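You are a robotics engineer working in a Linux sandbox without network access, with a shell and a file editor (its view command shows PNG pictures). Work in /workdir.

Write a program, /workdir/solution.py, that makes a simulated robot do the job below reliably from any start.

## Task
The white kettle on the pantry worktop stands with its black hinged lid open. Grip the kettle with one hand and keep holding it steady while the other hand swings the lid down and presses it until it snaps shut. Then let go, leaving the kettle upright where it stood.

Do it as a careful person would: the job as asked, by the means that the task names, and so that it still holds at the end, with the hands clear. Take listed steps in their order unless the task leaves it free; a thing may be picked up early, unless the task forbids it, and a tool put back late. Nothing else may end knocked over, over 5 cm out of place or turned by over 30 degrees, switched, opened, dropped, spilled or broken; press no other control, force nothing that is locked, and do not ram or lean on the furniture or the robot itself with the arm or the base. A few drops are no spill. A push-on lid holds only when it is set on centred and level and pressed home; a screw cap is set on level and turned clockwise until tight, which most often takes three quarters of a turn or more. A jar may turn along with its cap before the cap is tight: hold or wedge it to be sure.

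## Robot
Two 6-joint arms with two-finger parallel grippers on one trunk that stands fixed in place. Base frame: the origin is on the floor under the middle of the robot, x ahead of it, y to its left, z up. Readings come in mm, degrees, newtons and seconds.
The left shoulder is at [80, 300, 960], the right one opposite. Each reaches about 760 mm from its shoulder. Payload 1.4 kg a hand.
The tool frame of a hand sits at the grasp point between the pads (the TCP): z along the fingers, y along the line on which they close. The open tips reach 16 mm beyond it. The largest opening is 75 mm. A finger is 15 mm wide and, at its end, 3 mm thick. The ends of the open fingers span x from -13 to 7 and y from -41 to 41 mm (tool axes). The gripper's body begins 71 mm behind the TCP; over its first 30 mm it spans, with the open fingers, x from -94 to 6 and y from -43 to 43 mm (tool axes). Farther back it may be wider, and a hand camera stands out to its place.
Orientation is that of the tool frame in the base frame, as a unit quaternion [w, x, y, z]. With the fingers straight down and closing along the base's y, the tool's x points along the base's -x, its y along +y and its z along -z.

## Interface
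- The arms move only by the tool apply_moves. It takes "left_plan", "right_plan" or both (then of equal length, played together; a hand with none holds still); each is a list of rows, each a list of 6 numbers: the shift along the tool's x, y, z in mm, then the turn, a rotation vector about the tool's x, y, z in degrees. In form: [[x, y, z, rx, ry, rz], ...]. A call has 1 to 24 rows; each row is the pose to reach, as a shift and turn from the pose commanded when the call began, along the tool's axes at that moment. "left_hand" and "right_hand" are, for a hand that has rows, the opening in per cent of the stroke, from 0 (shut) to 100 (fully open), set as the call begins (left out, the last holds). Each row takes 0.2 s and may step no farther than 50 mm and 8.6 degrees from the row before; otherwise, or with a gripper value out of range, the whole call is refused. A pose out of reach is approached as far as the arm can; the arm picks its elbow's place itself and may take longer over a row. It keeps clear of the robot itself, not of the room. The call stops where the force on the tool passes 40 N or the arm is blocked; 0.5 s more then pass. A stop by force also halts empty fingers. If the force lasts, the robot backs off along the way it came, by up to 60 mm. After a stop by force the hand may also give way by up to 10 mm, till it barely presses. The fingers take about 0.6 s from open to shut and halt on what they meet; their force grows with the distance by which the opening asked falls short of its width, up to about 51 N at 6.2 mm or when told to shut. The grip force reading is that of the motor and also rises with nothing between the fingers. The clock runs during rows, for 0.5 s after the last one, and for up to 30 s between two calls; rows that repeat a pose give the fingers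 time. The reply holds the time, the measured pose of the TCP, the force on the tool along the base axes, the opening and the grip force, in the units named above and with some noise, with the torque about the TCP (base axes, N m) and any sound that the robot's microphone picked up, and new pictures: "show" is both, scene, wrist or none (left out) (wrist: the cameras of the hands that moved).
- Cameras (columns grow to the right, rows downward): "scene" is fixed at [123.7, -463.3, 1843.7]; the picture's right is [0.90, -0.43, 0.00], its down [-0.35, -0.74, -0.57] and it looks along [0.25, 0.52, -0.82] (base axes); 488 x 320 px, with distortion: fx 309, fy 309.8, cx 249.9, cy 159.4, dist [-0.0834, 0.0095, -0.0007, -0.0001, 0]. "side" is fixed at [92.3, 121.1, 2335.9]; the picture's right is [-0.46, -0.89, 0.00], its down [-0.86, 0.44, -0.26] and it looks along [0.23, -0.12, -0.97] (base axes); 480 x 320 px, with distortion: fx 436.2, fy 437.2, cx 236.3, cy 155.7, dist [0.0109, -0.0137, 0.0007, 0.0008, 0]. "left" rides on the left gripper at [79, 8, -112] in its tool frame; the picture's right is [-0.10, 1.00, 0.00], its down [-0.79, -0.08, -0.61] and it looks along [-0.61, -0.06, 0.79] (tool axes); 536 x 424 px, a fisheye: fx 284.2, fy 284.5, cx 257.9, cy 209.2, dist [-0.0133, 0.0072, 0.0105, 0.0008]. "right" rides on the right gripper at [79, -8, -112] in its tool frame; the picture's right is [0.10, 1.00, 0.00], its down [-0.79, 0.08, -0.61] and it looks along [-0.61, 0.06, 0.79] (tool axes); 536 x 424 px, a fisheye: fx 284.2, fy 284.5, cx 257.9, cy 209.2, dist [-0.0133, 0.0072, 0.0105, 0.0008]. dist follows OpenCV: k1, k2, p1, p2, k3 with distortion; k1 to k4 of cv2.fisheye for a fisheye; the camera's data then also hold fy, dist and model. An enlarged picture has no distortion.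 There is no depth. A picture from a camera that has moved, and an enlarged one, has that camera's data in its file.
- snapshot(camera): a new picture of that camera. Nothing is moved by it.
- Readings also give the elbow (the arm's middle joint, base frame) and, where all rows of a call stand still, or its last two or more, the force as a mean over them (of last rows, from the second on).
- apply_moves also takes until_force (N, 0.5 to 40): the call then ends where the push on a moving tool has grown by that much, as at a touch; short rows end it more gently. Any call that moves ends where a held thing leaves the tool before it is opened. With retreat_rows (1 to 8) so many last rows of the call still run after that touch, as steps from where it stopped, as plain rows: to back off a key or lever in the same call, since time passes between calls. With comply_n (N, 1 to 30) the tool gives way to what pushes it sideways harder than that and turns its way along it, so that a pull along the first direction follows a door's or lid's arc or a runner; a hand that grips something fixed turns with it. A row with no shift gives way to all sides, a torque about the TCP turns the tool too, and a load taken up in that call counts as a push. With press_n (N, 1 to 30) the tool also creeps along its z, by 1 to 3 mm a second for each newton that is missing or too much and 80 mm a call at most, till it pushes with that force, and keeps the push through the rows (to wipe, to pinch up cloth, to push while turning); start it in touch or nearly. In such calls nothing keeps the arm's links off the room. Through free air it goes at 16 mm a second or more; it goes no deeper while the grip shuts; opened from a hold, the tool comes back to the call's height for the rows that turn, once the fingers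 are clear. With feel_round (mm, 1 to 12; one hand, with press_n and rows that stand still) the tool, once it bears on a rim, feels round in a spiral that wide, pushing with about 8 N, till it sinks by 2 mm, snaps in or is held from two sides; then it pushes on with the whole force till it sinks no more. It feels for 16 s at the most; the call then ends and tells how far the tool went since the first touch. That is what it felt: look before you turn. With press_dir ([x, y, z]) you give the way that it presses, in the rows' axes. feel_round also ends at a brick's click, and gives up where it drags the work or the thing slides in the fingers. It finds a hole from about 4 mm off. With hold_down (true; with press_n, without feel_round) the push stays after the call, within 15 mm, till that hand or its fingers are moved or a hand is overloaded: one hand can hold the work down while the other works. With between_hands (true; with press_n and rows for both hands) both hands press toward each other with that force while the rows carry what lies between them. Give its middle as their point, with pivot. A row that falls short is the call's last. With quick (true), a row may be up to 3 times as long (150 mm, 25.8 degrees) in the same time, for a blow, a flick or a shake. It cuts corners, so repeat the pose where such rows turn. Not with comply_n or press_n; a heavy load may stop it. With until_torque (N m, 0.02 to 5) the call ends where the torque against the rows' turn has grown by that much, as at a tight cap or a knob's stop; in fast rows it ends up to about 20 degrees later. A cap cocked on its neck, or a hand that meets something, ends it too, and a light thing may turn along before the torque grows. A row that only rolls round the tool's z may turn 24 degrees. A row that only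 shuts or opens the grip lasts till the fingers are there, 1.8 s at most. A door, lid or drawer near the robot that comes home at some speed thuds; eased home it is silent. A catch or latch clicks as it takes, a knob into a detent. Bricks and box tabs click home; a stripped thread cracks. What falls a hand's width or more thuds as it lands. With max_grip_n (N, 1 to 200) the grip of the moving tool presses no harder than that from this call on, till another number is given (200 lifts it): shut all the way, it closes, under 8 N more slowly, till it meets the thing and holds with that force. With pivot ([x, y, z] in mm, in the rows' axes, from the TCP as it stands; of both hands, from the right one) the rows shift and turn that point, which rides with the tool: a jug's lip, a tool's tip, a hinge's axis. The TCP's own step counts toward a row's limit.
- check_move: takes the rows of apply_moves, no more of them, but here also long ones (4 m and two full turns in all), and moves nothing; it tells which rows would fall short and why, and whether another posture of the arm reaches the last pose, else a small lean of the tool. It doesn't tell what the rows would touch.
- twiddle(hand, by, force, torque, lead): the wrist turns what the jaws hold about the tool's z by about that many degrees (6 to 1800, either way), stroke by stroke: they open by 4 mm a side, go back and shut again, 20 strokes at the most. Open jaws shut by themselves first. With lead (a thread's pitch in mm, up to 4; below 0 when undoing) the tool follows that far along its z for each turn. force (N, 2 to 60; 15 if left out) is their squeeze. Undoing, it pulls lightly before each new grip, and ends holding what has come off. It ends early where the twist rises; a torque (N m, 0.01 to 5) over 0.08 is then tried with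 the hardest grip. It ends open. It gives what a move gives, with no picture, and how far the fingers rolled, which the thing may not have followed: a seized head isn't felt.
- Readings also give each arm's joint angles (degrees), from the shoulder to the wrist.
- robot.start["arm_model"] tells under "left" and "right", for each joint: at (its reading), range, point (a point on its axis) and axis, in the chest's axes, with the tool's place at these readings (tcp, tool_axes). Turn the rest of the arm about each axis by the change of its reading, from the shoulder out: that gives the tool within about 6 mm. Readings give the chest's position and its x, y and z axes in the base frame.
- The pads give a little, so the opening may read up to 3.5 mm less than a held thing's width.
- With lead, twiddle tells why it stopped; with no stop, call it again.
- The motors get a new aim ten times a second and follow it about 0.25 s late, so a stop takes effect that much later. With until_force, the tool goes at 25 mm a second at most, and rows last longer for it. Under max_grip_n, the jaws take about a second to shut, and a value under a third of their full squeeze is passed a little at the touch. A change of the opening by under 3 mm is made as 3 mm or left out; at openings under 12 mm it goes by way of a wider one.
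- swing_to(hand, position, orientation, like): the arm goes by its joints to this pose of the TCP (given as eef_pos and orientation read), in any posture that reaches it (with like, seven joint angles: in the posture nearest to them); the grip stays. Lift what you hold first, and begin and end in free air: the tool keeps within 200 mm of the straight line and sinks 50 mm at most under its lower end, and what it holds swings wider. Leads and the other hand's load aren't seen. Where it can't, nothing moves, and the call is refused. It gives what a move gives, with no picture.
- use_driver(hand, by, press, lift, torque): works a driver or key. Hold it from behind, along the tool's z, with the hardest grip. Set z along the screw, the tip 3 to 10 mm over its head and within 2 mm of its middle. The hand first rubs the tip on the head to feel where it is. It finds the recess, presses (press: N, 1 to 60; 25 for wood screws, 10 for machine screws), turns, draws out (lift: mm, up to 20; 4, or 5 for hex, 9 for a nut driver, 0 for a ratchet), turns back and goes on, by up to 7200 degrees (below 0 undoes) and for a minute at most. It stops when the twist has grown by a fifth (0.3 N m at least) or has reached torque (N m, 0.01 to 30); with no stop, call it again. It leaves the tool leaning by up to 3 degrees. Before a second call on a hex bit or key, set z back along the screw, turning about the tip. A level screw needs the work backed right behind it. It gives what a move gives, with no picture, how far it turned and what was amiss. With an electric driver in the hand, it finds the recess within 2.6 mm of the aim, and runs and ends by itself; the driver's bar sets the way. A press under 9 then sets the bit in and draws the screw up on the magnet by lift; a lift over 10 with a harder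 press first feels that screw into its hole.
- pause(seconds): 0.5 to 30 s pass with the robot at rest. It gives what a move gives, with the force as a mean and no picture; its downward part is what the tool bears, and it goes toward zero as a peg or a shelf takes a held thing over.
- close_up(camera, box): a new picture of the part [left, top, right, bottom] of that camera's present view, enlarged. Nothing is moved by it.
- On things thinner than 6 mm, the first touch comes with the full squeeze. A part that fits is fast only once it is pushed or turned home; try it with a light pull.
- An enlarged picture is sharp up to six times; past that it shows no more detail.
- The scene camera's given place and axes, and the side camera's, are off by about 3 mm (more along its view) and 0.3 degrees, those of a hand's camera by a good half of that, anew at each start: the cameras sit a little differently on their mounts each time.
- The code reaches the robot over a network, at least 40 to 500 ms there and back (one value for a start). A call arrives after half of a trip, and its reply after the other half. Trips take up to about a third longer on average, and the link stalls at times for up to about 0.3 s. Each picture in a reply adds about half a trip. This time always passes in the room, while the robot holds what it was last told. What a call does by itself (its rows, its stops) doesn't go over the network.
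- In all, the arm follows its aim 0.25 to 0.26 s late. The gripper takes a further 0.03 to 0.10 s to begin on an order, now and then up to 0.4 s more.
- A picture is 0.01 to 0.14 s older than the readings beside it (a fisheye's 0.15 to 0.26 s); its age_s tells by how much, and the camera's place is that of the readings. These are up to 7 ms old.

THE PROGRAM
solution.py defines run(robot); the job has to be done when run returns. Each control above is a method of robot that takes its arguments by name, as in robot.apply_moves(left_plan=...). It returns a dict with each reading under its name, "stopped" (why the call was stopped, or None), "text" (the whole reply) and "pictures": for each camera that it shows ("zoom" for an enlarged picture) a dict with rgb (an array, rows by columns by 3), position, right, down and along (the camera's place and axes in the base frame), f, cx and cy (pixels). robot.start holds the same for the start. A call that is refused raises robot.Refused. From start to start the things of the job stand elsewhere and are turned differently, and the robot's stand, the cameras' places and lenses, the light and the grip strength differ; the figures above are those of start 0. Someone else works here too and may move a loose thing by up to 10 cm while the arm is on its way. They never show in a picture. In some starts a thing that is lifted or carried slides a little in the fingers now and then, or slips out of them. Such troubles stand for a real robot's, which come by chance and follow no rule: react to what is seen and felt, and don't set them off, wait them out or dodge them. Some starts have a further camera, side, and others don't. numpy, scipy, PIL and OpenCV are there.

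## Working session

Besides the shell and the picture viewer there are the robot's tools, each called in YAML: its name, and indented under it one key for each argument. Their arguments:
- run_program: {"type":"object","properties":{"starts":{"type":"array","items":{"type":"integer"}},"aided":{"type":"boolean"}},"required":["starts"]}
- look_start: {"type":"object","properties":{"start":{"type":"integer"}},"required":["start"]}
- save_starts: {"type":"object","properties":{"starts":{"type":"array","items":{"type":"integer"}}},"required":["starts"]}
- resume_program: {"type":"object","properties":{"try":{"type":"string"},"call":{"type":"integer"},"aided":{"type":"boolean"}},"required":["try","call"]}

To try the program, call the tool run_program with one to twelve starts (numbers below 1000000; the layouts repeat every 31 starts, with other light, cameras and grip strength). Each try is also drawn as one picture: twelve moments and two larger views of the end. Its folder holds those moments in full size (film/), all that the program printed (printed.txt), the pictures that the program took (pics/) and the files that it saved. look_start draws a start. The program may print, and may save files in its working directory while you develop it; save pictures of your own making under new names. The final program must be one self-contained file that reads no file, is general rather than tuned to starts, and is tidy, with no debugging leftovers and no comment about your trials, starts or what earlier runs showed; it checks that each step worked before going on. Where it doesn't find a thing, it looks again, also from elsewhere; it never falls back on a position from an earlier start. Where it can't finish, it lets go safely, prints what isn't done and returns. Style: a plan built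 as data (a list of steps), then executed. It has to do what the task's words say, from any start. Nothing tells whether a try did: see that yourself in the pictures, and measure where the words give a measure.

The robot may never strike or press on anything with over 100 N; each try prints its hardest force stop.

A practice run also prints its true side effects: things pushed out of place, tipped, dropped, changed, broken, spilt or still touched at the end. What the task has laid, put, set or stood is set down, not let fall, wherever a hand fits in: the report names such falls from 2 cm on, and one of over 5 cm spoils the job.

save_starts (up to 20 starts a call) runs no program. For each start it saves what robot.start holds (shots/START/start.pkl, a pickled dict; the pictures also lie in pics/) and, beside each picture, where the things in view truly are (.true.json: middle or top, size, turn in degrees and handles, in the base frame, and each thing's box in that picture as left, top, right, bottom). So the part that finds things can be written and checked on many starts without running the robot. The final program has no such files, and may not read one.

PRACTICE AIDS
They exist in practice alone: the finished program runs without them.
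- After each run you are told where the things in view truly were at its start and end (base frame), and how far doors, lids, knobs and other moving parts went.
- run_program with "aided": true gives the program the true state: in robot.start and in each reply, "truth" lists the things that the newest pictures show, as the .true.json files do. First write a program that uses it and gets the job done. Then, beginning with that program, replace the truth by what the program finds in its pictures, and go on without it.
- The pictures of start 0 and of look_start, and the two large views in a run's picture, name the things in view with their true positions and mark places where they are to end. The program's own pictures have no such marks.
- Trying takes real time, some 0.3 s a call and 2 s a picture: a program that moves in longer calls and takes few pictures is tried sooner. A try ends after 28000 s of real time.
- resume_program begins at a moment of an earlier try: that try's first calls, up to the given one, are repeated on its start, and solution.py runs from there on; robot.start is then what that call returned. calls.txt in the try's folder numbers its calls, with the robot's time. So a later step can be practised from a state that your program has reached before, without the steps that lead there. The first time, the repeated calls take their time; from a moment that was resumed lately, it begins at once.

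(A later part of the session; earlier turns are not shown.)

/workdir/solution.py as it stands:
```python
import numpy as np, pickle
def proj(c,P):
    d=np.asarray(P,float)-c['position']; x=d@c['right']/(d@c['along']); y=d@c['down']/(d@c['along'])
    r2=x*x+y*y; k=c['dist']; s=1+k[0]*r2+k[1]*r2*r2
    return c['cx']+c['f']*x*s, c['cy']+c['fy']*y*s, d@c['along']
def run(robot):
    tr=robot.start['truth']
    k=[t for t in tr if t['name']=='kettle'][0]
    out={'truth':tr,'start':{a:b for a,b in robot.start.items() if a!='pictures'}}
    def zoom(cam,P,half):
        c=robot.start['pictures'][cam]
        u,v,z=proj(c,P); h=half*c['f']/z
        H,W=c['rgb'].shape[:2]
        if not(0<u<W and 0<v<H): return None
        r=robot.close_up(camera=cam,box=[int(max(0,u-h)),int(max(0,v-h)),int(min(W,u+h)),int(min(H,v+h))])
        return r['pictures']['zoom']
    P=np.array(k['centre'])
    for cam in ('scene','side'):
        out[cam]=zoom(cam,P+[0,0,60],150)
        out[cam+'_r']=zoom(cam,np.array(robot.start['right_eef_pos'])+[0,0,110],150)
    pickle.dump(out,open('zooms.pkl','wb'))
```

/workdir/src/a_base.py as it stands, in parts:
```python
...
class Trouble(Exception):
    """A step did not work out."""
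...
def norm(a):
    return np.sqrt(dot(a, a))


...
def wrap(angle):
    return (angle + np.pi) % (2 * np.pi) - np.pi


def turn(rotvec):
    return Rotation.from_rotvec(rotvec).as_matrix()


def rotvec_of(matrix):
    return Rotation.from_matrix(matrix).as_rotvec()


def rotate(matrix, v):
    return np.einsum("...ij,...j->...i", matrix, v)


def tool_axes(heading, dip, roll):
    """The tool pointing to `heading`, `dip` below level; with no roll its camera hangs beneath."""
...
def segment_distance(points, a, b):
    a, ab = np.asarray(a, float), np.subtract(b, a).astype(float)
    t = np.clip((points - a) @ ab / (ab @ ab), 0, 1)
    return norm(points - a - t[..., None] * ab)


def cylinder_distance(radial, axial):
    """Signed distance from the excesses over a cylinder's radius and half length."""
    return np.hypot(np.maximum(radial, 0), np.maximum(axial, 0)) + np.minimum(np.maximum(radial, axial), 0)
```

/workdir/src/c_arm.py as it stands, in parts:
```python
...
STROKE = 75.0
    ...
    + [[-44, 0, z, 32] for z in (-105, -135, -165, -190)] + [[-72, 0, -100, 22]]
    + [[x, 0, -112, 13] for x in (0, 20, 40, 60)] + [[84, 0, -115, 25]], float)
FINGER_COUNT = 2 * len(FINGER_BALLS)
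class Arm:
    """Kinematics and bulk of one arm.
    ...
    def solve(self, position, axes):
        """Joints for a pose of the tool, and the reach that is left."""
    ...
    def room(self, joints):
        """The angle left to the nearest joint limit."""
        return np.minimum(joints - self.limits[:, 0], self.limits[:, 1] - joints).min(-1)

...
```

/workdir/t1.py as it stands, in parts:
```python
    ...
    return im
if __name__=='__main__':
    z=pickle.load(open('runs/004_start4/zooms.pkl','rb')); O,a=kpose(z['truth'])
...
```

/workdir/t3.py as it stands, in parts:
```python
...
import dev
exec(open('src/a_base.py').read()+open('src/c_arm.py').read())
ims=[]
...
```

View /workdir/pics/z.png

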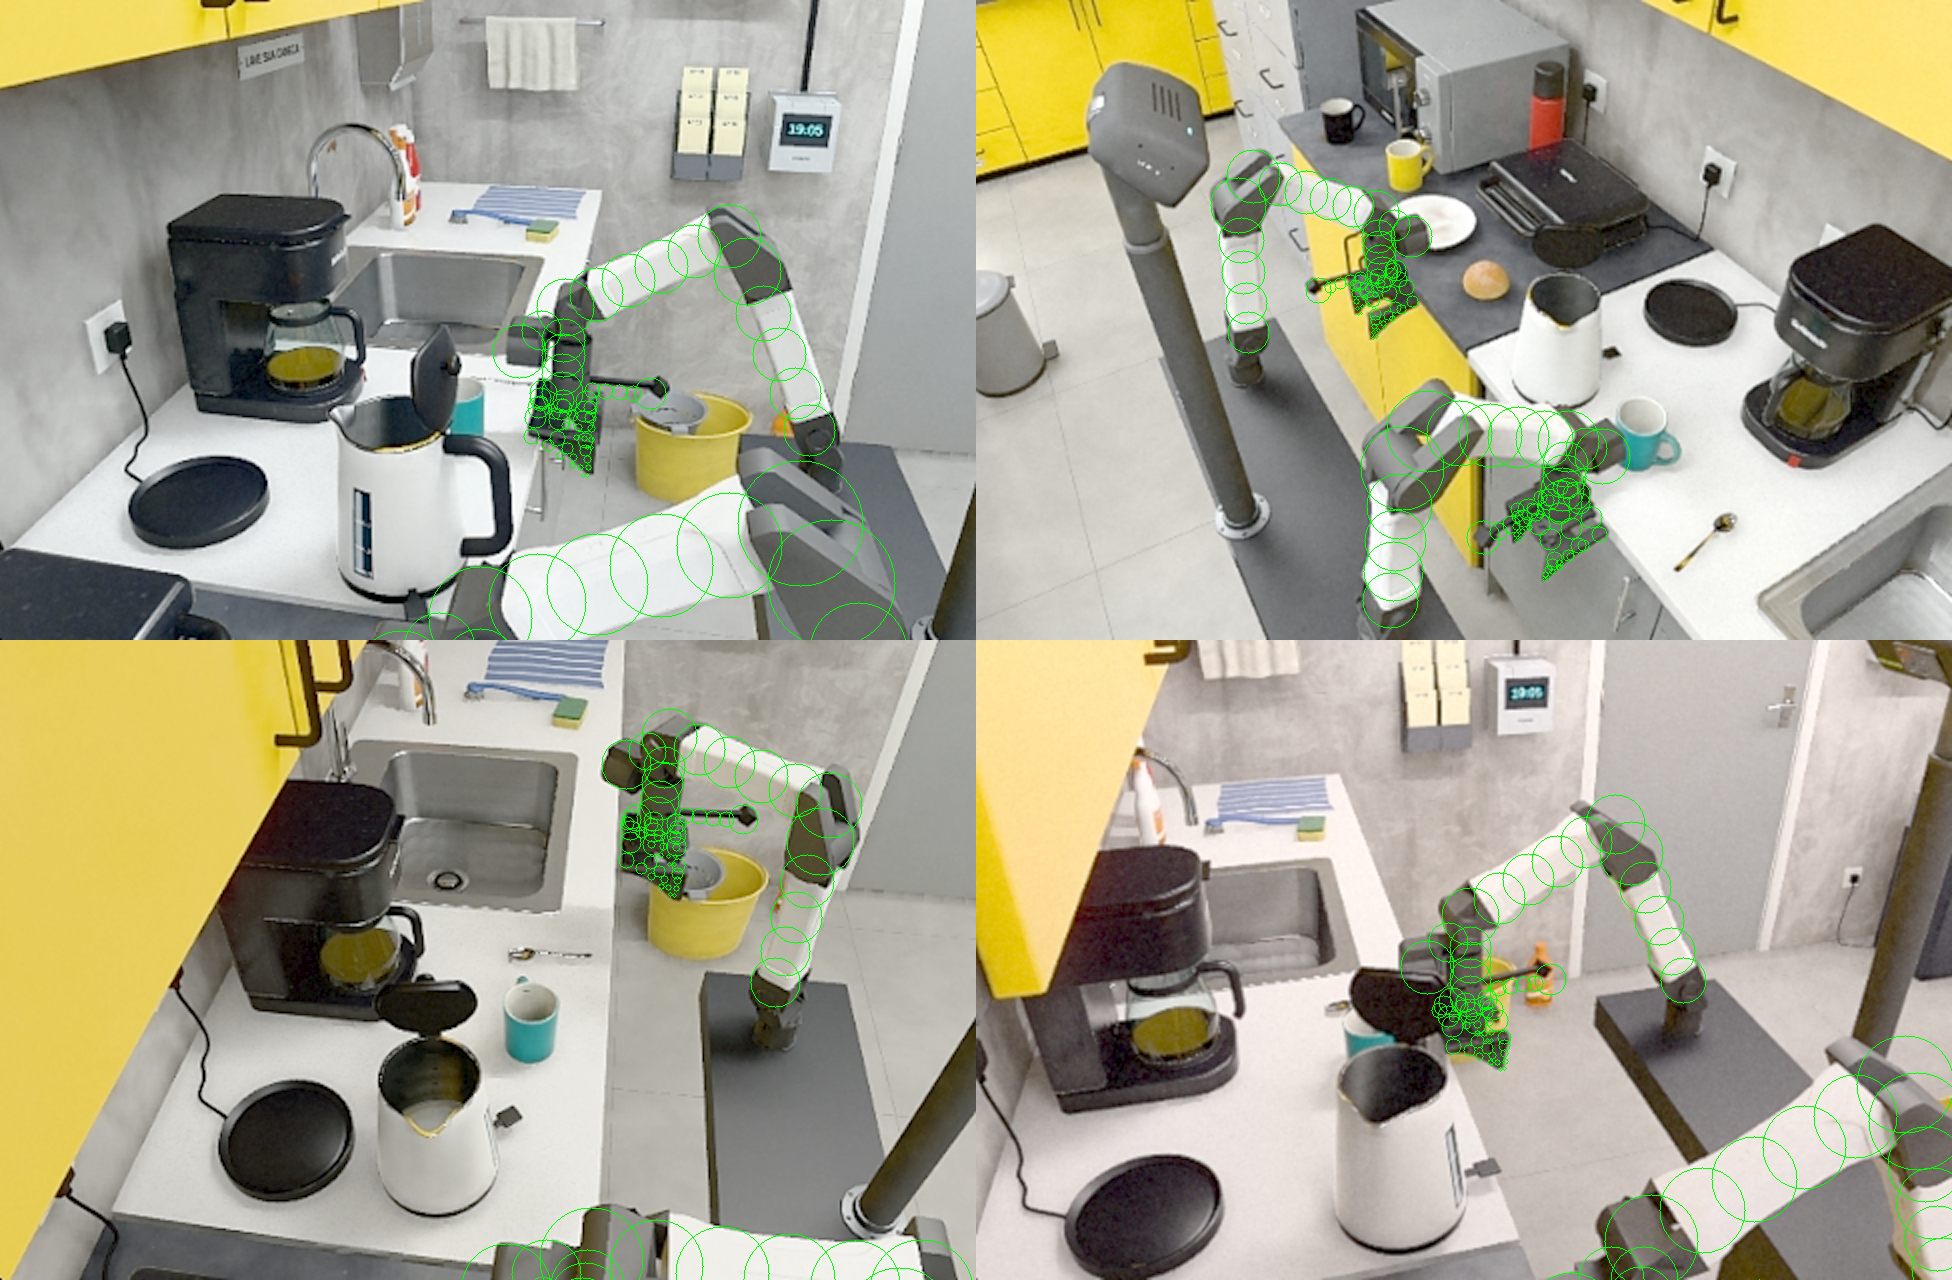

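```bash
cd /workdir; cat > src/b_kettle.py <<'E'

# ---------------------------------------------------------------- the kettle

WORKTOP = 910.0
BODY = np.array([[0, 78.0], [12, 78.0], [196, 61.0]])                # height, radius
HANDLE = np.array([[60, 0, 182], [100, 0, 184], [115, 0, 180], [124, 0, 170], [127, 0, 158],
                   [131, 0, 75], [128, 0, 62], [118, 0, 53], [78, 0, 42]], float)
HANDLE_BAR = HANDLE[[5, 4]]
HANDLE_RADIUS = 12.0
SPOUT = np.array([[-55, 0, 175], [-68, 0, 190]], float)
SWITCH = np.array([[38, -66, 22], [57, -99, 24]], float)
HINGE = np.array([61.0, 0.0, 199.0])
LID_OPEN = 82 * DEG
LID_MIDDLE, LID_RADIUS, LID_FACE = 61.0, 60.0, 6.0
KNOB = np.array([[75, 0, 5], [75, 0, 19]], float)
KNOB_RADIUS = 13.0


def lid_axes(angle):
    """The lid's frame at the hinge: out along the lid, across it, and out of its top."""
    c, s = np.cos(angle), np.sin(angle)
    return np.stack([vec(-c, 0, s), vec(0 * c, -1, 0), vec(s, 0, c)], -1)


class Kettle:
    """Where the kettle stands, and how far points of the base frame are from its parts."""

    def __init__(self, position, yaw):
        self.position, self.yaw = np.asarray(position, float), float(wrap(yaw))
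        self.axes = turn(UP * self.yaw)

    def local(self, points):
        return (points - self.position) @ self.axes

    def world(self, points):
        return points @ self.axes.T + self.position

    def on_lid(self, points, angle):
        return self.world(HINGE + rotate(lid_axes(angle), points))

    def in_lid(self, points, angle):
        return rotate(np.swapaxes(lid_axes(angle), -1, -2), self.local(points) - HINGE)

    def body_distance(self, points):
        p = self.local(points)
        height = BODY[-1, 0]
        wall = np.hypot(p[..., 0], p[..., 1]) - np.interp(p[..., 2], *BODY.T)
        body = cylinder_distance(wall, np.abs(p[..., 2] - height / 2) - height / 2)
        return np.minimum(body, segment_distance(p, *SPOUT) - 10)

    def switch_distance(self, points):
        return segment_distance(self.local(points), *SWITCH) - 18

    def handle_distance(self, points):
        p = self.local(points)
        corners = HANDLE[[0, 1, 3, 5, 7, 8]]
        return np.min([segment_distance(p, a, b) for a, b in zip(corners, corners[1:])], 0) - HANDLE_RADIUS

    def lid_distance(self, points, angle):
        p = self.in_lid(points, angle)
        return cylinder_distance(np.hypot(p[..., 0] - LID_MIDDLE, p[..., 1]) - LID_RADIUS,
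                                 np.abs(p[..., 2]) - LID_FACE)

    def knob_distance(self, points, angle):
        return segment_distance(self.in_lid(points, angle), *KNOB) - KNOB_RADIUS

    def distance(self, points, angle):
        return np.min([self.body_distance(points), self.switch_distance(points), self.handle_distance(points),
                       self.lid_distance(points, angle), self.knob_distance(points, angle)], 0)

E
cat > src/f_plan.py <<'E'

# ---------------------------------------------------------------- choosing the grip and the stroke

GRIP_OPENING = 70.0
APPROACH = np.array([0.0, 30.0, 60.0, 90.0])                 # distances back from the grip
STROKE_ANGLES = np.radians([98, 82, 62, 42, 21, 0])          # of the lid, as the fingertip sweeps it
BEHIND_LID = STROKE_ANGLES[0]
HOPELESS = 60.0


def lack(value, wanted, scale):
    """A cost that grows as a margin falls short of what is wanted."""
    return (np.maximum(wanted - value, 0) / scale) ** 2


def strain(arm, joints, reach):
    return (lack(reach, 35, 10) + lack(arm.room(joints), 16 * DEG, 4 * DEG)
            + lack(-np.abs(joints[..., 4]), -55 * DEG, 15 * DEG))


def gap_between(balls, other):
    """The least gap between two sets of balls; the batches broadcast."""
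    (a, ra), (b, rb) = balls, other
    squares = dot(a, a)[..., :, None] + dot(b, b)[..., None, :] - 2 * a @ np.swapaxes(b, -1, -2)
    return (np.sqrt(np.maximum(squares, 0)) - ra[:, None] - rb).min((-1, -2))


def grip_pose(kettle, grip):
    """A grip is a height on the handle, a heading off the line to the body's axis, and a dip."""
    height, swing, dip = np.moveaxis(grip, -1, 0)
    centre = vec(np.interp(height, HANDLE_BAR[:, 2], HANDLE_BAR[:, 0]), 0, height)
    axes = tool_axes(kettle.yaw + np.pi + swing, dip, 0)
    return kettle.world(centre) + 4 * axes[..., 2] + 5 * axes[..., 0], axes


def stroke_pose(kettle, stroke, angle):
    """A stroke is a spot on the lid (out, across), and the tool's heading, dip and roll at its
    start and at its end. This is the tool's pose with the fingertip on that spot."""
    share = np.clip(1 - angle / LID_OPEN, 0, 1)[..., None]
    attitude = (1 - share) * stroke[..., 2:5] + share * stroke[..., 5:8]
    axes = tool_axes(*np.moveaxis(attitude, -1, 0))
    tip = kettle.on_lid(vec(stroke[..., 0], stroke[..., 1], LID_FACE + FINGERTIP_RADIUS), angle)
    return tip - rotate(axes, FINGERTIP), axes


def grip_cost(arm, kettle, clutter, grip):
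    """Cost of each grip, and the balls of the arm that holds it."""
    position, axes = grip_pose(kettle, grip[:, None])
    position = position - APPROACH[:, None] * axes[..., 2]
    joints, reach = arm.solve(position, np.broadcast_to(axes, position.shape + (3,)))
    centres, radii = arm.balls(joints, GRIP_OPENING)

    def least(distance):
        return (distance - radii).min((1, 2))

    cost = (strain(arm, joints, reach).max(1)
            + lack(least(kettle.body_distance(centres)), 24, 5)
            + lack(least(kettle.handle_distance(centres)), 20, 4)
            + lack(least(kettle.switch_distance(centres)), 40, 7)
            + lack(least(kettle.lid_distance(centres, LID_OPEN)), 35, 6)
            + lack(least(clutter.distance(centres)), 50, 12)
            + (grip[:, 1] / (60 * DEG)) ** 2
            + lack(20 - np.abs(grip[:, 0] - 122), 0, 5))
    return cost, (centres[:, 0], radii)


def stroke_cost(arm, kettle, clutter, stroke):
    """Cost of each stroke, and the balls of the arm along it."""
    position, axes = stroke_pose(kettle, stroke[:, None], STROKE_ANGLES)
    joints, reach = arm.solve(position, axes)
    centres, radii = arm.balls(joints, 0)
    angles = np.minimum(STROKE_ANGLES, LID_OPEN)[:, None]
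    from_tip = norm(centres - (position + rotate(axes, FINGERTIP))[:, :, None])
    wanted = np.minimum(0.25 * from_tip - 6, 26)
    scale = 2 + 0.15 * np.maximum(wanted, 0)
    flat = np.minimum(kettle.lid_distance(centres, angles), kettle.body_distance(centres)) - radii
    raised = np.minimum(kettle.knob_distance(centres, angles), kettle.handle_distance(centres)) - radii
    inside = LID_RADIUS - np.hypot(stroke[:, 0] - LID_MIDDLE, stroke[:, 1])
    cost = (strain(arm, joints, reach).max(1)
            + lack(flat, wanted, scale).max((1, 2))
            + lack(raised, np.maximum(wanted, 15), scale + 2).max((1, 2))
            + lack(inside, 20, 3) + lack(stroke[:, 0], 100, 15)
            + lack((clutter.distance(centres) - radii).min((1, 2)), 50, 12)
            + dot(*[stroke[:, 2:5] - stroke[:, 5:8]] * 2) / (45 * DEG) ** 2)
    return cost, (centres, radii)


def crowding(gap):
    return lack(gap, 55, 10)


def combinations(*values):
    return np.stack(np.meshgrid(*values, indexing="ij"), -1).reshape(-1, len(values))


def cheapest(cost, candidates, count):
    """The `count` cheapest candidates."""
    costs = np.concatenate([cost(candidates[i:i + 400])[0] for i in range(0, len(candidates), 400)])
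    return candidates[np.argsort(costs)[:count]]


def improve(cost, best, spread, rounds=22, tries=70):
    """Random local search; gives the best point and its cost."""
    random = np.random.default_rng(0)
    for shrink in np.geomspace(1, 0.15, rounds):
        steps = random.normal(size=(tries, len(best))) * (random.random((tries, len(best))) < 0.5)
        trial = np.vstack([best, best + shrink * spread * steps])
        costs = cost(trial)
        best = trial[np.argmin(costs)]
    return best, costs.min()


def stroke_seeds(arm, kettle, clutter, count):
    """Promising strokes that keep the tool's attitude."""
    towards = np.arctan2(*(kettle.position - arm.root)[1::-1])
    attitudes = combinations(towards + np.radians(np.arange(-90, 91, 10)), np.radians([0, 12, 24, 36, 48]),
                             np.radians(np.arange(-120, 121, 30)))
    strokes = np.vstack([np.hstack([np.tile(spot, (len(attitudes), 1)), attitudes, attitudes])
                         for spot in ((88, -30), (88, 30), (102, 0))])
    joints, reach = arm.solve(*stroke_pose(kettle, strokes[:, None], STROKE_ANGLES))
    strokes = strokes[np.argsort(strain(arm, joints, reach).max(1))[:1200]]
    return cheapest(lambda s: stroke_cost(arm, kettle, clutter, s), strokes, count)


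GRIP_SPREAD = np.array([8, 8 * DEG, 8 * DEG])
STROKE_SPREAD = np.array([5, 6] + [12 * DEG, 10 * DEG, 22 * DEG] * 2)


def choose_plan(holder, closer, kettle, clutter):
    """The best grip for one arm together with a stroke for the other: (cost, grip, stroke)."""
    grips = combinations([105, 122, 140], np.radians(np.arange(-120, 121, 8)), np.radians(np.arange(-10, 61, 10)))
    grips = cheapest(lambda g: grip_cost(holder, kettle, clutter, g), grips, 40)
    grip_costs, (held, held_radii) = grip_cost(holder, kettle, clutter, grips)
    if grip_costs.min() > 4 * HOPELESS:
        return np.inf, None, None
    strokes = stroke_seeds(closer, kettle, clutter, 60)
    stroke_costs, swept = stroke_cost(closer, kettle, clutter, strokes)
    totals = np.array([cost + stroke_costs + crowding(gap_between(swept, (balls, held_radii)).min(1))
                       for cost, balls in zip(grip_costs, held)])

    def total(both):
        grip_part, (centres, radii) = grip_cost(holder, kettle, clutter, both[:, :3])
        stroke_part, balls = stroke_cost(closer, kettle, clutter, both[:, 3:])
        return grip_part + stroke_part + crowding(gap_between(balls, (centres[:, None], radii)).min(1))

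    results = []
    for side in (strokes[:, 1] < 0, strokes[:, 1] == 0, strokes[:, 1] > 0):
        if side.any():
            i, j = np.unravel_index(np.argmin(np.where(side, totals, np.inf)), totals.shape)
            results.append(improve(total, np.concatenate([grips[i], strokes[j]]),
                                   np.concatenate([GRIP_SPREAD, STROKE_SPREAD])))
    both, cost = min(results, key=lambda result: result[1])
    return cost, both[:3], both[3:]

E
cat > src/dev_room.py <<'E'

class TrueRoom:
    """dev only: the room's boxes from the truth"""
    def __init__(self, truth):
        b=[t for t in truth if t['name']=='bread roll'][0]['centre']
        self.o=np.array([b[0]-498,b[1]-240,0.])
        self.boxes=[((690,-440,0),(950,-260,1245)),((630,210,0),(960,560,1015)),((370,-2000,0),(1000,2000,910)),((1000,-2000,0),(1500,2000,3000)),
                    ((459,-325,0),(537,-210,1005)),((458,198,0),(540,282,964)),((720,-125,0),(900,55,935)),((400,380,0),(600,580,930)),((-150,-380,850),(130,380,900)),((600,680,0),(1000,1200,1200))]
    def distance(self,p):
        p=p-self.o; out=np.full(p.shape[:-1],1e9)
        for lo,hi in self.boxes[:8]+self.boxes[9:]:
            d=np.maximum(np.array(lo)-p,p-np.array(hi)); out=np.minimum(out,norm(np.maximum(d,0))+np.minimum(d.max(-1),0))
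        return out

def true_kettle(tr):
    k=[t for t in tr if t['name']=='kettle'][0]
    l=[t for t in tr if t['name']=='kettle lid']
    a=np.radians(k['yaw'])
    if l:
        ax=l[0]['axis']; a=a+0.5*wrap(np.arctan2(-ax[0],ax[1])-a)
    return Kettle([k['centre'][0]-31.5*np.cos(a),k['centre'][1]-31.5*np.sin(a),k['foot_top_z'][0]],a)

E
cat >> dev.py <<'E'
def load(i):
    s=pickle.load(open(f'shots/{i}/start.pkl','rb')); T={}
    for c in s['pictures']:
        for t in json.load(open(f'shots/{i}/pics/000_{c}.true.json'))['things']: T.setdefault(t['name'],t)
    s['truth']=list(T.values()); return s
def src(*names):
    import glob
    return ''.join(open(glob.glob(f'src/{n}*.py')[0]).read() for n in names)
E
cat > t4.py <<'E'
from dev import *
import time,sys
exec(src('a_','b_','c_','f_','dev_room'))
def report(holder,closer,k,room,g,st):
    p,R=grip_pose(k,g); j,re=holder.solve(p,R); C,r=holder.balls(j,GRIP_OPENING)
    p2,R2=stroke_pose(k,st[None],STROKE_ANGLES); j2,re2=closer.solve(p2,R2); C2,r2=closer.balls(j2,0)
    return (f"g h{g[0]:.0f} sw{g[1]/DEG:.0f} dip{g[2]/DEG:.0f} reach{re:.0f} room{holder.room(j)/DEG:.0f} body{(k.body_distance(C)-r).min():.0f} clut{(room.distance(C)-r).min():.0f} low{(C[:-4,2]-r[:-4]).min()-910:.0f} c{grip_cost(holder,k,room,g[None])[0][0]:.1f}"
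      f" | s {st[:2].round().astype(int)} {(st[2:]/DEG).round().astype(int)} reach{re2.min():.0f} room{closer.room(j2).min()/DEG:.0f} c{stroke_cost(closer,k,room,st[None])[0][0]:.1f} gap{gap_between((C2,r2),(C,r)).min():.0f}")
if __name__=='__main__':
  for i in map(int,sys.argv[1:]):
    s=load(i); k=true_kettle(s['truth']); room=TrueRoom(s['truth']); A={x:Arm(x,s) for x in SIDES}
    t=time.time(); res=[]
    for h,c in (SIDES,SIDES[::-1]):
        res.append((*choose_plan(A[h],A[c],k,room),h,c))
    res.sort(key=lambda r:r[0]); cost,g,st,h,c=res[0]
    print(i,f'yaw{k.yaw/DEG:.0f} {h[0]} {cost:.1f}/{res[1][0]:.0f}',report(A[h],A[c],k,room,g,st),f'{time.time()-t:.0f}s',flush=True)
E
export OMP_NUM_THREADS=1 OPENBLAS_NUM_THREADS=1; (python3 t4.py $(seq 0 15) > a.txt &  python3 t4.py $(seq 16 30) > b.txt; wait); cat a.txt b.txt
```

```text
0 yaw0 r 39.9/45 g h102 sw-89 dip6 reach38 room15 body14 clut1 low1 c38.2 | s [ 89 -30] [-78   8   3 -74   2   2] reach32 room22 c1.6 gap105 4s
1 yaw-86 r 11.3/22 g h134 sw-67 dip1 reach190 room45 body17 clut21 low21 c10.4 | s [88 31] [ -4   5   0 -11   9   5] reach35 room44 c0.9 gap55 4s
2 yaw-79 r 10.1/33 g h139 sw-23 dip20 reach46 room26 body33 clut19 low68 c9.2 | s [90 29] [ 2  0 25 -6 -1 25] reach34 room33 c0.9 gap52 4s
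3 yaw-133 r 0.6/2 g h137 sw-1 dip9 reach272 room38 body46 clut53 low42 c0.0 | s [91 28] [-24  25 -27 -23  25 -28] reach51 room46 c0.6 gap81 5s
4 yaw174 l 0.6/1 g h126 sw-1 dip-5 reach240 room27 body45 clut75 low2 c0.0 | s [ 90 -29] [19 21 80 20 23 81] reach41 room33 c0.6 gap55 4s
5 yaw-153 r 0.6/1 g h111 sw2 dip6 reach231 room48 body45 clut58 low9 c0.0 | s [91 28] [-10  36 -82  -8  36 -82] reach35 room24 c0.6 gap71 5s
6 yaw-69 r 21.6/41 g h122 sw-79 dip0 reach174 room43 body18 clut8 low8 c18.7 | s [89 30] [ 2  1  0 -1  1  5] reach33 room37 c2.8 gap52 4s
7 yaw79 l 3.0/28 g h118 sw49 dip18 reach202 room56 body20 clut41 low42 c2.3 | s [ 92 -27] [-3 13  0  1  2  1] reach36 room30 c0.7 gap69 4s
8 yaw-10 r 33.9/51 g h101 sw-86 dip10 reach78 room17 body16 clut8 low8 c31.4 | s [ 89 -29] [-87  -1 -23 -87   2 -19] reach35 room19 c2.5 gap102 4s
9 yaw-119 r 0.6/5 g h125 sw-0 dip29 reach208 room44 body48 clut57 low75 c0.0 | s [91 28] [-13  15 -27 -13  14 -26] reach56 room39 c0.6 gap69 5s
10 yaw-133 r 0.6/4 g h122 sw2 dip25 reach170 room55 body46 clut64 low63 c0.0 | s [91 28] [-24  14 -27 -25  14 -27] reach42 room58 c0.6 gap72 5s
11 yaw-109 r 1.0/9 g h124 sw-26 dip25 reach181 room62 body31 clut47 low65 c0.4 | s [91 28] [ -4  12 -22  -4  12 -22] reach47 room40 c0.6 gap63 4s
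12 yaw-94 r 0.9/15 g h123 sw-31 dip19 reach196 room53 body28 clut49 low51 c0.3 | s [91 28] [-6  9 -1 -7  3 -3] reach81 room39 c0.6 gap67 5s
13 yaw98 l 0.8/18 g h139 sw7 dip34 reach50 room41 body45 clut48 low102 c0.1 | s [ 92 -27] [ 9 16 11  7 13 14] reach48 room54 c0.6 gap52 5s
14 yaw172 l 0.6/1 g h106 sw-1 dip8 reach250 room43 body45 clut86 low8 c0.0 | s [ 90 -29] [36 28 86 34 28 88] reach36 room35 c0.6 gap60 5s
15 yaw90 l 1.7/20 g h141 sw14 dip31 reach67 room37 body40 clut42 low96 c0.7 | s [ 91 -28] [ 10  13 -57  22   5 -58] reach36 room44 c0.7 gap50 4s
16 yaw166 l 0.6/1 g h121 sw2 dip4 reach235 room47 body45 clut50 low15 c0.0 | s [ 91 -28] [29 36 95 28 35 94] reach39 room24 c0.6 gap75 5s
17 yaw-12 r 28.9/70 g h102 sw-83 dip9 reach55 room21 body17 clut6 low6 c24.8 | s [ 89 -30] [-83   3   5 -74   8   7] reach36 room16 c4.1 gap105 4s
18 yaw-113 r 0.6/8 g h140 sw-5 dip26 reach84 room44 body45 clut51 low84 c0.0 | s [91 28] [-10  10 -26 -11  11 -25] reach43 room55 c0.6 gap55 4s
19 yaw-165 r 0.6/1 g h139 sw1 dip21 reach217 room52 body47 clut75 low70 c0.0 | s [91 28] [-55   4  -6 -54   3  -5] reach36 room55 c0.6 gap58 5s
20 yaw85 l 4.0/24 g h142 sw24 dip28 reach41 room38 body33 clut36 low90 c2.4 | s [ 92 -28] [ 3  7  5  4 11 13] reach35 room43 c0.8 gap46 4s
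21 yaw54 l 24.2/64 g h145 sw50 dip16 reach29 room27 body21 clut11 low64 c17.3 | s [ 90 -31] [-16  -6   1  -8  15   2] reach31 room21 c5.0 gap41 6s
22 yaw149 l 0.6/1 g h138 sw0 dip16 reach232 room48 body47 clut94 low58 c0.0 | s [ 91 -28] [52  8 20 51  7 21] reach124 room48 c0.6 gap72 5s
23 yaw179 r 0.6/1 g h109 sw6 dip21 reach116 room40 body42 clut92 low41 c0.0 | s [91 28] [-41  23   2 -42  24   1] reach35 room47 c0.6 gap55 5s
24 yaw73 l 13.5/56 g h143 sw39 dip23 reach42 room32 body25 clut25 low79 c7.9 | s [ 91 -30] [ 2 -4  2 -4 -3  0] reach29 room36 c3.8 gap42 4s
25 yaw-175 r 0.6/1 g h123 sw5 dip-1 reach176 room40 body42 clut52 low6 c0.0 | s [91 28] [-19  30 -81 -19  28 -82] reach43 room37 c0.6 gap66 4s
26 yaw108 l 0.7/12 g h138 sw2 dip34 reach62 room39 body48 clut47 low101 c0.0 | s [ 91 -28] [25 13  6 18  9 13] reach35 room54 c0.7 gap54 4s
27 yaw-159 r 0.6/1 g h130 sw-0 dip13 reach270 room38 body47 clut79 low43 c0.0 | s [91 28] [-60  15 -19 -59  16 -19] reach45 room51 c0.6 gap84 5s
28 yaw25 l 56.5/inf g h133 sw84 dip-11 reach27 room30 body18 clut-1 low-1 c39.2 | s [ 86 -31] [ 10  -2 -70  23  18 -72] reach38 room47 c17.4 gap69 4s
29 yaw161 l 0.6/1 g h115 sw-1 dip23 reach276 room37 body46 clut95 low52 c0.0 | s [ 91 -28] [58 19 19 58 19 20] reach57 room57 c0.6 gap84 5s
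30 yaw-132 r 0.6/3 g h139 sw0 dip15 reach245 room45 body47 clut61 low58 c0.0 | s [91 28] [-34  17 -20 -36  17 -20] reach72 room64 c0.6 gap74 5s
```

```bash
cd /workdir
python3 - <<'E'
p='src/c_arm.py'; s=open(p).read()
s=s.replace("[[84, 0, -115, 25]]","[[87, 0, -122, 22]]")
open(p,'w').write(s)
E
cat > src/g_motion.py <<'E'

# ---------------------------------------------------------------- moving

def between(a, b, step, angle):
    """Poses on the straight way from a to b, at most `step` and `angle` apart, without a."""
    spin = rotvec_of(b[1] @ a[1].T)
    count = int(np.ceil(max(norm(b[0] - a[0]) / step, norm(spin) / angle, 1e-6)))
    return [(a[0] + t * (b[0] - a[0]), turn(t * spin) @ a[1]) for t in np.arange(1, count + 1) / count]


def backed(pose, distance):
    return pose[0] - distance * pose[1][:, 2], pose[1]


def offset_between(a, b):
    """Shift and rotation vector, in the base frame, that take pose a to pose b."""
    return np.concatenate([b[0] - a[0], rotvec_of(b[1] @ a[1].T)])


def displaced(pose, offset):
    return pose[0] + offset[:3], turn(offset[3:]) @ pose[1]


def joint_path(vias, samples):
    """Joints along straight legs through the via points (batches of them)."""
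    t = np.linspace(0, 1, samples + 1)[1:, None]
    legs = [a[..., None, :] + t * (b - a)[..., None, :] for a, b in zip(vias, vias[1:])]
    return np.concatenate(np.broadcast_arrays(*legs), -2)


def find_route(arm, start, goal, opening, clearance):
    """Joints along a short way from start to goal that keeps clear; also its least clearance."""
    ends = np.array([clearance(arm.balls(joints, opening)) for joints in (start, goal)])
    tips = arm.pose(np.array([start, goal]))[0]

    def survey(vias):
        path = joint_path([start, vias[:, :6], vias[:, 6:], goal], 7)
        centres, radii = arm.balls(path, opening)
        gaps = clearance((centres, radii))
        tip = arm.pose(path)[0]
        wanted = np.minimum((ends[:, None, None] + 0.3 * norm(tip - tips[:, None, None])).min(0) - 2, 60)
        travel = norm(np.diff(tip, axis=1)).sum(1) / 300 + norm(np.diff(path, axis=1)).sum(1) / 2
        cost = (travel + lack(gaps, wanted, 8).max(1) + lack(arm.room(path[:, 3:-3]), 6 * DEG, 2 * DEG).max(1)
                + lack(path[..., 2], 22 * DEG, 5 * DEG).max(1))
        return cost, path, gaps

    direct = np.concatenate([start + (goal - start) / 3, start + 2 * (goal - start) / 3])
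    spread = np.tile(np.radians([15, 18, 22, 25, 22, 25]), 2)
    vias, _ = improve(lambda v: survey(v)[0], direct, spread, rounds=10, tries=40)
    _, path, gaps = survey(vias[None])
    return path[0], gaps.min()


class Hand:
    """One arm as it is commanded and read.

    `sag` is how far the reading rests from the command, and `bias` how far the tool truly is
    from the reading. Poses given to the methods are true ones.
    """

    def __init__(self, station, side):
        self.station, self.side = station, side
        self.arm = Arm(side, station.reply)
        self.command = self.reading
        self.sag, self.bias = np.zeros(6), np.zeros(6)

    @property
    def reading(self):
        w, x, y, z = self.station.reply[self.side + "_orientation"]
        return np.array(self.station.reply[self.side + "_eef_pos"], float), Rotation.from_quat([x, y, z, w]).as_matrix()

    @property
    def pose(self):
        return displaced(self.reading, self.bias)

    @property
    def opening(self):
        return self.station.reply[self.side + "_opening"]

    @property
    def force(self):
        return np.array(self.station.reply[self.side + "_ft_force"], float)

    @property
    def joints(self):
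        return self.arm.solve(*self.pose)[0]

    def balls(self):
        return self.arm.balls(self.joints, self.opening)

    def command_for(self, pose):
        return displaced(displaced(pose, -self.bias), -self.sag)

    def send(self, commands, opening=None, **options):
        """Plays the commanded poses; gives the reason if they were cut short."""
        for first in range(0, len(commands), 24):
            origin, axes = self.command
            rows = [[*((p - origin) @ axes), *np.degrees(rotvec_of(axes.T @ r))] for p, r in commands[first:first + 24]]
            options[self.side + "_plan"] = np.round(rows, 3).tolist()
            if opening is not None:
                options[self.side + "_hand"] = 100 * opening / STROKE
            stopped = self.station.call("apply_moves", **options)["stopped"]
            if stopped:
                self.command = displaced(self.reading, -self.sag)
                return stopped
            self.command = commands[first:first + 24][-1]
        return None

    def follow(self, poses, step=20.0, angle=5 * DEG, **options):
        commands = [self.command]
        for pose in poses:
            commands += between(commands[-1], self.command_for(pose), step, angle)
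        return self.send(commands[1:], **options)

    def move(self, poses, **options):
        """Goes through the poses in free air."""
        stopped = self.follow(poses, **options)
        if stopped:
            raise Trouble(f"the {self.side} arm was stopped: {stopped}")
        self.sag = offset_between(self.command, self.reading)

    def settle(self, pose, tolerance=2.0, tries=4):
        """Corrects the command until the tool rests at the pose."""
        for _ in range(tries):
            error = offset_between(self.pose, pose)
            if norm(error[:3]) < tolerance and norm(error[3:]) < tolerance * 0.75 * DEG:
                break
            self.move([pose], step=8.0)

    def set_fingers(self, opening, **options):
        self.send([self.command] * 4, opening, **options)

E
cat > src/dev_exp1.py <<'E'
import pickle
class Station:
    def __init__(self, robot):
        self.robot, self.reply = robot, dict(robot.start); self.log=[]; self.tag=''
    def call(self, name, **kw):
        r=getattr(self.robot,name)(**kw); self.reply={**self.reply,**r}
        self.log.append(dict(name=name,kw=kw,r=r,tag=self.tag)); return r

def run(robot):
    S=Station(robot); H={s:Hand(S,s) for s in SIDES}
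    try: job(S,H)
    except Exception as e:
        import traceback; traceback.print_exc()
    pickle.dump(dict(start=robot.start,log=S.log),open('log.pkl','wb'))

def job(S,H):
    tr=S.reply['truth']; k=true_kettle(tr); room=TrueRoom(tr)
    def note(tag,h,look=True):
        S.tag=tag
        if look: S.call('snapshot',camera=h.side)
        l=[t for t in S.reply.get('truth',[]) if t['name']=='kettle lid']
        extra=[x for x in S.reply['text'].split('\n') if not x.startswith(('left_','right_','chest','t:'))]
        print(tag,'sag',h.sag[:3].round(1),(h.sag[3:]/DEG).round(1),'off',offset_between(h.command,h.reading)[:3].round(1),'F',h.force,'op',h.opening,'lid',l[0]['now'] if l else None,extra if not look else '')
    for h in H.values():
        p,R=h.reading
        h.move([(np.array([p[0],p[1],max(p[2],1030)]),R)],step=40)
        sg=1 if h.side=='left' else -1
        ready=(np.array([310,sg*300,1180.]),tool_axes(-sg*35*DEG,45*DEG,0))
        h.move([ready],step=40); note('ready',h)
    res=[(*choose_plan(H[a].arm,H[b].arm,k,room),a,b) for a,b in (SIDES,SIDES[::-1])]
    cost,g,st,a,b=min(res,key=lambda r:r[0]); A,B=H[a],H[b]
    def travel(h,other,pose,opening,lid=LID_OPEN):
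        ob=other.balls()
        def clear(balls):
            c,r=balls
            return np.minimum((np.minimum(k.distance(c,lid),room.distance(c))-r).min(-1),gap_between(balls,ob))
        path,gap=find_route(h.arm,h.joints,h.arm.solve(*pose)[0],opening,clear)
        P,R=h.arm.pose(path); print('route gap',round(gap))
        h.move(list(zip(P,R)),step=40,angle=7*DEG,opening=opening)
    G=grip_pose(k,g)
    travel(A,B,backed(G,100),GRIP_OPENING); note('pre',A)
    A.settle(backed(G,100)); note('pre2',A)
    for d in (50,0):
        A.move([backed(G,d)]); A.settle(backed(G,d)); note(f'app{d}',A)
    A.set_fingers(0,max_grip_n=30); note('shut',A,False); note('shut',A)
    P0=stroke_pose(k,st,np.array(BEHIND_LID))
    travel(B,A,backed(P0,70),0); B.settle(backed(P0,70)); note('lidpre',B)
    B.move([P0]); B.settle(P0); note('behind',B)
    for ang in (82,70,55,40,25,12,6,3,0,-3,-6,-9):
        stop=B.follow([stroke_pose(k,st,np.array(ang*DEG))],step=8,show='scene' if ang<13 else 'wrist'); S.log[-1]['tag']=f'a{ang}'
        note(f'a{ang}',B,False)
        if stop: print(stop); break
    up=stroke_pose(k,st,np.array(35*DEG)); B.move([up]); note('up',B); S.call('snapshot',camera='scene'); note('up',B,False)
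    B.move([backed(up,100)]); note('back',B)
    A.set_fingers(GRIP_OPENING); A.move([backed(G,100)]); note('end',A)
E
cat src/a_*.py src/b_*.py src/c_*.py src/f_*.py src/g_*.py src/dev_room.py src/dev_exp1.py > solution.py
```

```text
(no output)
```

run_program:
  starts: [10]
  aided: true

```text
start 10: the program ran to its end; ended at 57 s after 46 calls; force stops 0; side effects: none; picture: runs/005_start10/film.png
truly, at the start (base frame, mm): kettle middle [562.0, -53.0, 1008.0], turned -133.0 degrees; kettle lid middle [548.0, -69.0, 1166.0], turned to 81.9 degrees (shut 0.0, open 82.0); mug middle [548.0, -310.0, 957.0], turned -72.0 degrees; bread roll middle [548.0, 190.0, 933.0]; side plate middle [548.0, 430.0, 920.0], turned 0.0 degrees; teaspoon middle [528.0, -480.0, 917.0], turned 10.0 degrees; kettle switch middle [476.0, -4.0, 932.0], turned to -0.0 degrees (shut 0.0, open 14.0); sandwich press switch middle [697.0, 190.0, 938.0], turned to -7.0 degrees (shut -7.0, open 7.0); pantry unit cupboard door middle [477.0, -228.0, 515.0], turned to 0.0 degrees (shut 0.0, open 94.0); mug middle [601.0, 620.0, 957.0], turned 0.0 degrees; snack cupboard second door middle [457.0, 330.0, 480.0], turned to 0.0 degrees (shut 0.0, open 92.0)
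truly, at the end (base frame, mm): kettle middle [563.0, -53.0, 1008.0], turned -133.0 degrees; kettle lid middle [582.0, -33.0, 1112.0], turned to 2.9 degrees (shut 0.0, open 82.0); mug middle [548.0, -310.0, 957.0], turned -72.0 degrees; kettle switch middle [476.0, -5.0, 932.0], turned to 0.0 degrees (shut 0.0, open 14.0); bread roll middle [548.0, 190.0, 933.0]; teaspoon middle [528.0, -480.0, 917.0], turned 10.0 degrees; sandwich press switch middle [697.0, 190.0, 938.0], turned to -7.0 degrees (shut -7.0, open 7.0); coffee jug middle [798.0, -390.0, 1016.0], turned -180.0 degrees; kettle base middle [848.0, -82.0, 921.0], turned -90.0 degrees; sandwich press plate middle [811.0, 300.0, 1003.0], turned to -0.0 degrees (shut 0.0, open 100.0)
truly, parts that move: kettle lid turns from 0 (shut) to 82 (open) degrees: 81.9 at the start, 2.5 to 81.9 on the way, 2.9 at the end; kettle switch turns from 0 (shut) to 14 (open) degrees: -0 at the start, -0 to -0 on the way, 0 at the end; sandwich press switch turns from -7 (shut) to 7 (open) degrees: -7 at the start, -7 to -7 on the way, -7 at the end; pantry unit cupboard door turns from 0 (shut) to 94 (open) degrees: 0 at the start, 0 to 0 on the way, 0 at the end; snack cupboard second door turns from 0 (shut) to 92 (open) degrees: 0 at the start, 0 to 0 on the way, 0 at the end; coffee machine switch turns from -7 (shut) to 7 (open) degrees: -7 at the start, -7 to -7 on the way, -7 at the end; sandwich press plate turns from 0 (shut) to 100 (open) degrees: -0 at the start, -0 to -0 on the way, -0 at the end
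[-1.6  2.5 -1. ] op 0.0 lid 81.8 
behind sag [-3.6 -0.8  2.4] [-0.5 -0.   0.2] off [-3.6 -0.8  2.4] F [-4.4  4.1 -4.8] op 0.0 lid 81.8 
a82 sag [-3.6 -0.8  2.4] [-0.5 -0.   0.2] off [-2.6  0.1  2.1] F [-5.1  4.4 -4.1] op 0.0 lid 24.0 ["left joints allow a turn about the tool's z of: [150.0, -80.0]"]
a70 sag [-3.6 -0.8  2.4] [-0.5 -0.   0.2] off [-3.2  0.2  1.6] F [-3.2  1.8 -2.4] op 0.0 lid 2.9 ["left joints allow a turn about the tool's z of: [140.0, -80.0]"]
a55 sag [-3.6 -0.8  2.4] [-0.5 -0.   0.2] off [-2.6  0.6  6.3] F [ 4.2 -4.2  5.2] op 0.0 lid 2.9 ["left joints allow a turn about the tool's z of: [140.0, -90.0]"]
a40 sag [-3.6 -0.8  2.4] [-0.5 -0.   0.2] off [-1.3 -0.5  3.8] F [ 0.  -1.2  2.1] op 0.0 lid 2.9 ["left joints allow a turn about the tool's z of: [140.0, -90.0]"]
a25 sag [-3.6 -0.8  2.4] [-0.5 -0.   0.2] off [-0.4 -1.2  1.2] F [ 5.  -3.6  4.5] op 0.0 lid 2.9 ["left joints allow a turn about the tool's z of: [140.0, -90.0]"]
a12 sag [-3.6 -0.8  2.4] [-0.5 -0.   0.2] off [ 2.4 -4.6 12.6] F [ 5.7 -3.6  4.4] op 0.0 lid 2.8 ["left joints allow a turn about the tool's z of: [140.0, -90.0]"]
a6 sag [-3.6 -0.8  2.4] [-0.5 -0.   0.2] off [ 2.5 -6.3 20.7] F [ 4.4 -2.3  4.6] op 0.0 lid 2.7 ["left joints allow a turn about the tool's z of: [140.0, -90.0]"]
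a3 sag [-3.6 -0.8  2.4] [-0.5 -0.   0.2] off [ 3.1 -6.8 25. ] F [ 4.3 -3.3  5.1] op 0.0 lid 2.7 ["left joints allow a turn about the tool's z of: [140.0, -90.0]"]
a0 sag [-3.6 -0.8  2.4] [-0.5 -0.   0.2] off [ 3.5 -7.1 29. ] F [ 5.  -3.4  4.5] op 0.0 lid 2.6 ["left joints allow a turn about the tool's z of: [140.0, -90.0]"]
a-3 sag [-3.6 -0.8  2.4] [-0.5 -0.   0.2] off [ 2.8 -7.1 33.6] F [ 4.7 -4.3  4.7] op 0.0 lid 2.6 ["left joints allow a turn about the tool's z of: [140.0, -90.0]"]
a-6 sag [-3.6 -0.8  2.4] [-0.5 -0.   0.2] off [ 2.8 -7.4 38. ] F [ 3.6 -3.4  5.2] op 0.0 lid 2.6 ["left joints allow a turn about the tool's z of: [140.0, -90.0]"]
a-9 sag [-3.6 -0.8  2.4] [-0.5 -0.   0.2] off [ 4.1 -7.4 42.3] F [ 4.8 -2.4  5.4] op 0.0 lid 2.5 ["left joints allow a turn about the tool's z of: [140.0, -90.0]"]
up sag [-2.2  1.4  3.8] [-0.2 -0.6 -0.2] off [-2.2  1.4  3.8] F [-6.6  4.8 -5.4] op 0.0 lid 2.9 
up sag [-2.2  1.4  3.8] [-0.2 -0.6 -0.2] off [-2.2  1.4  3.8] F [-6.6  4.8 -5.4] op 0.0 lid 2.9 ['taken']
back sag [ 2.7 -1.4  1.2] [ 0.4 -0.5 -0. ] off [ 2.7 -1.4  1.2] F [ 4.5 -2.2  4.2] op 0.0 lid 2.9 
end sag [ 3.5  0.2 -0.9] [ 0.2  0.  -0.2] off [ 3.5  0.2 -0.9] F [3.9 1.  1.3] op 70.2 lid 2.9
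```

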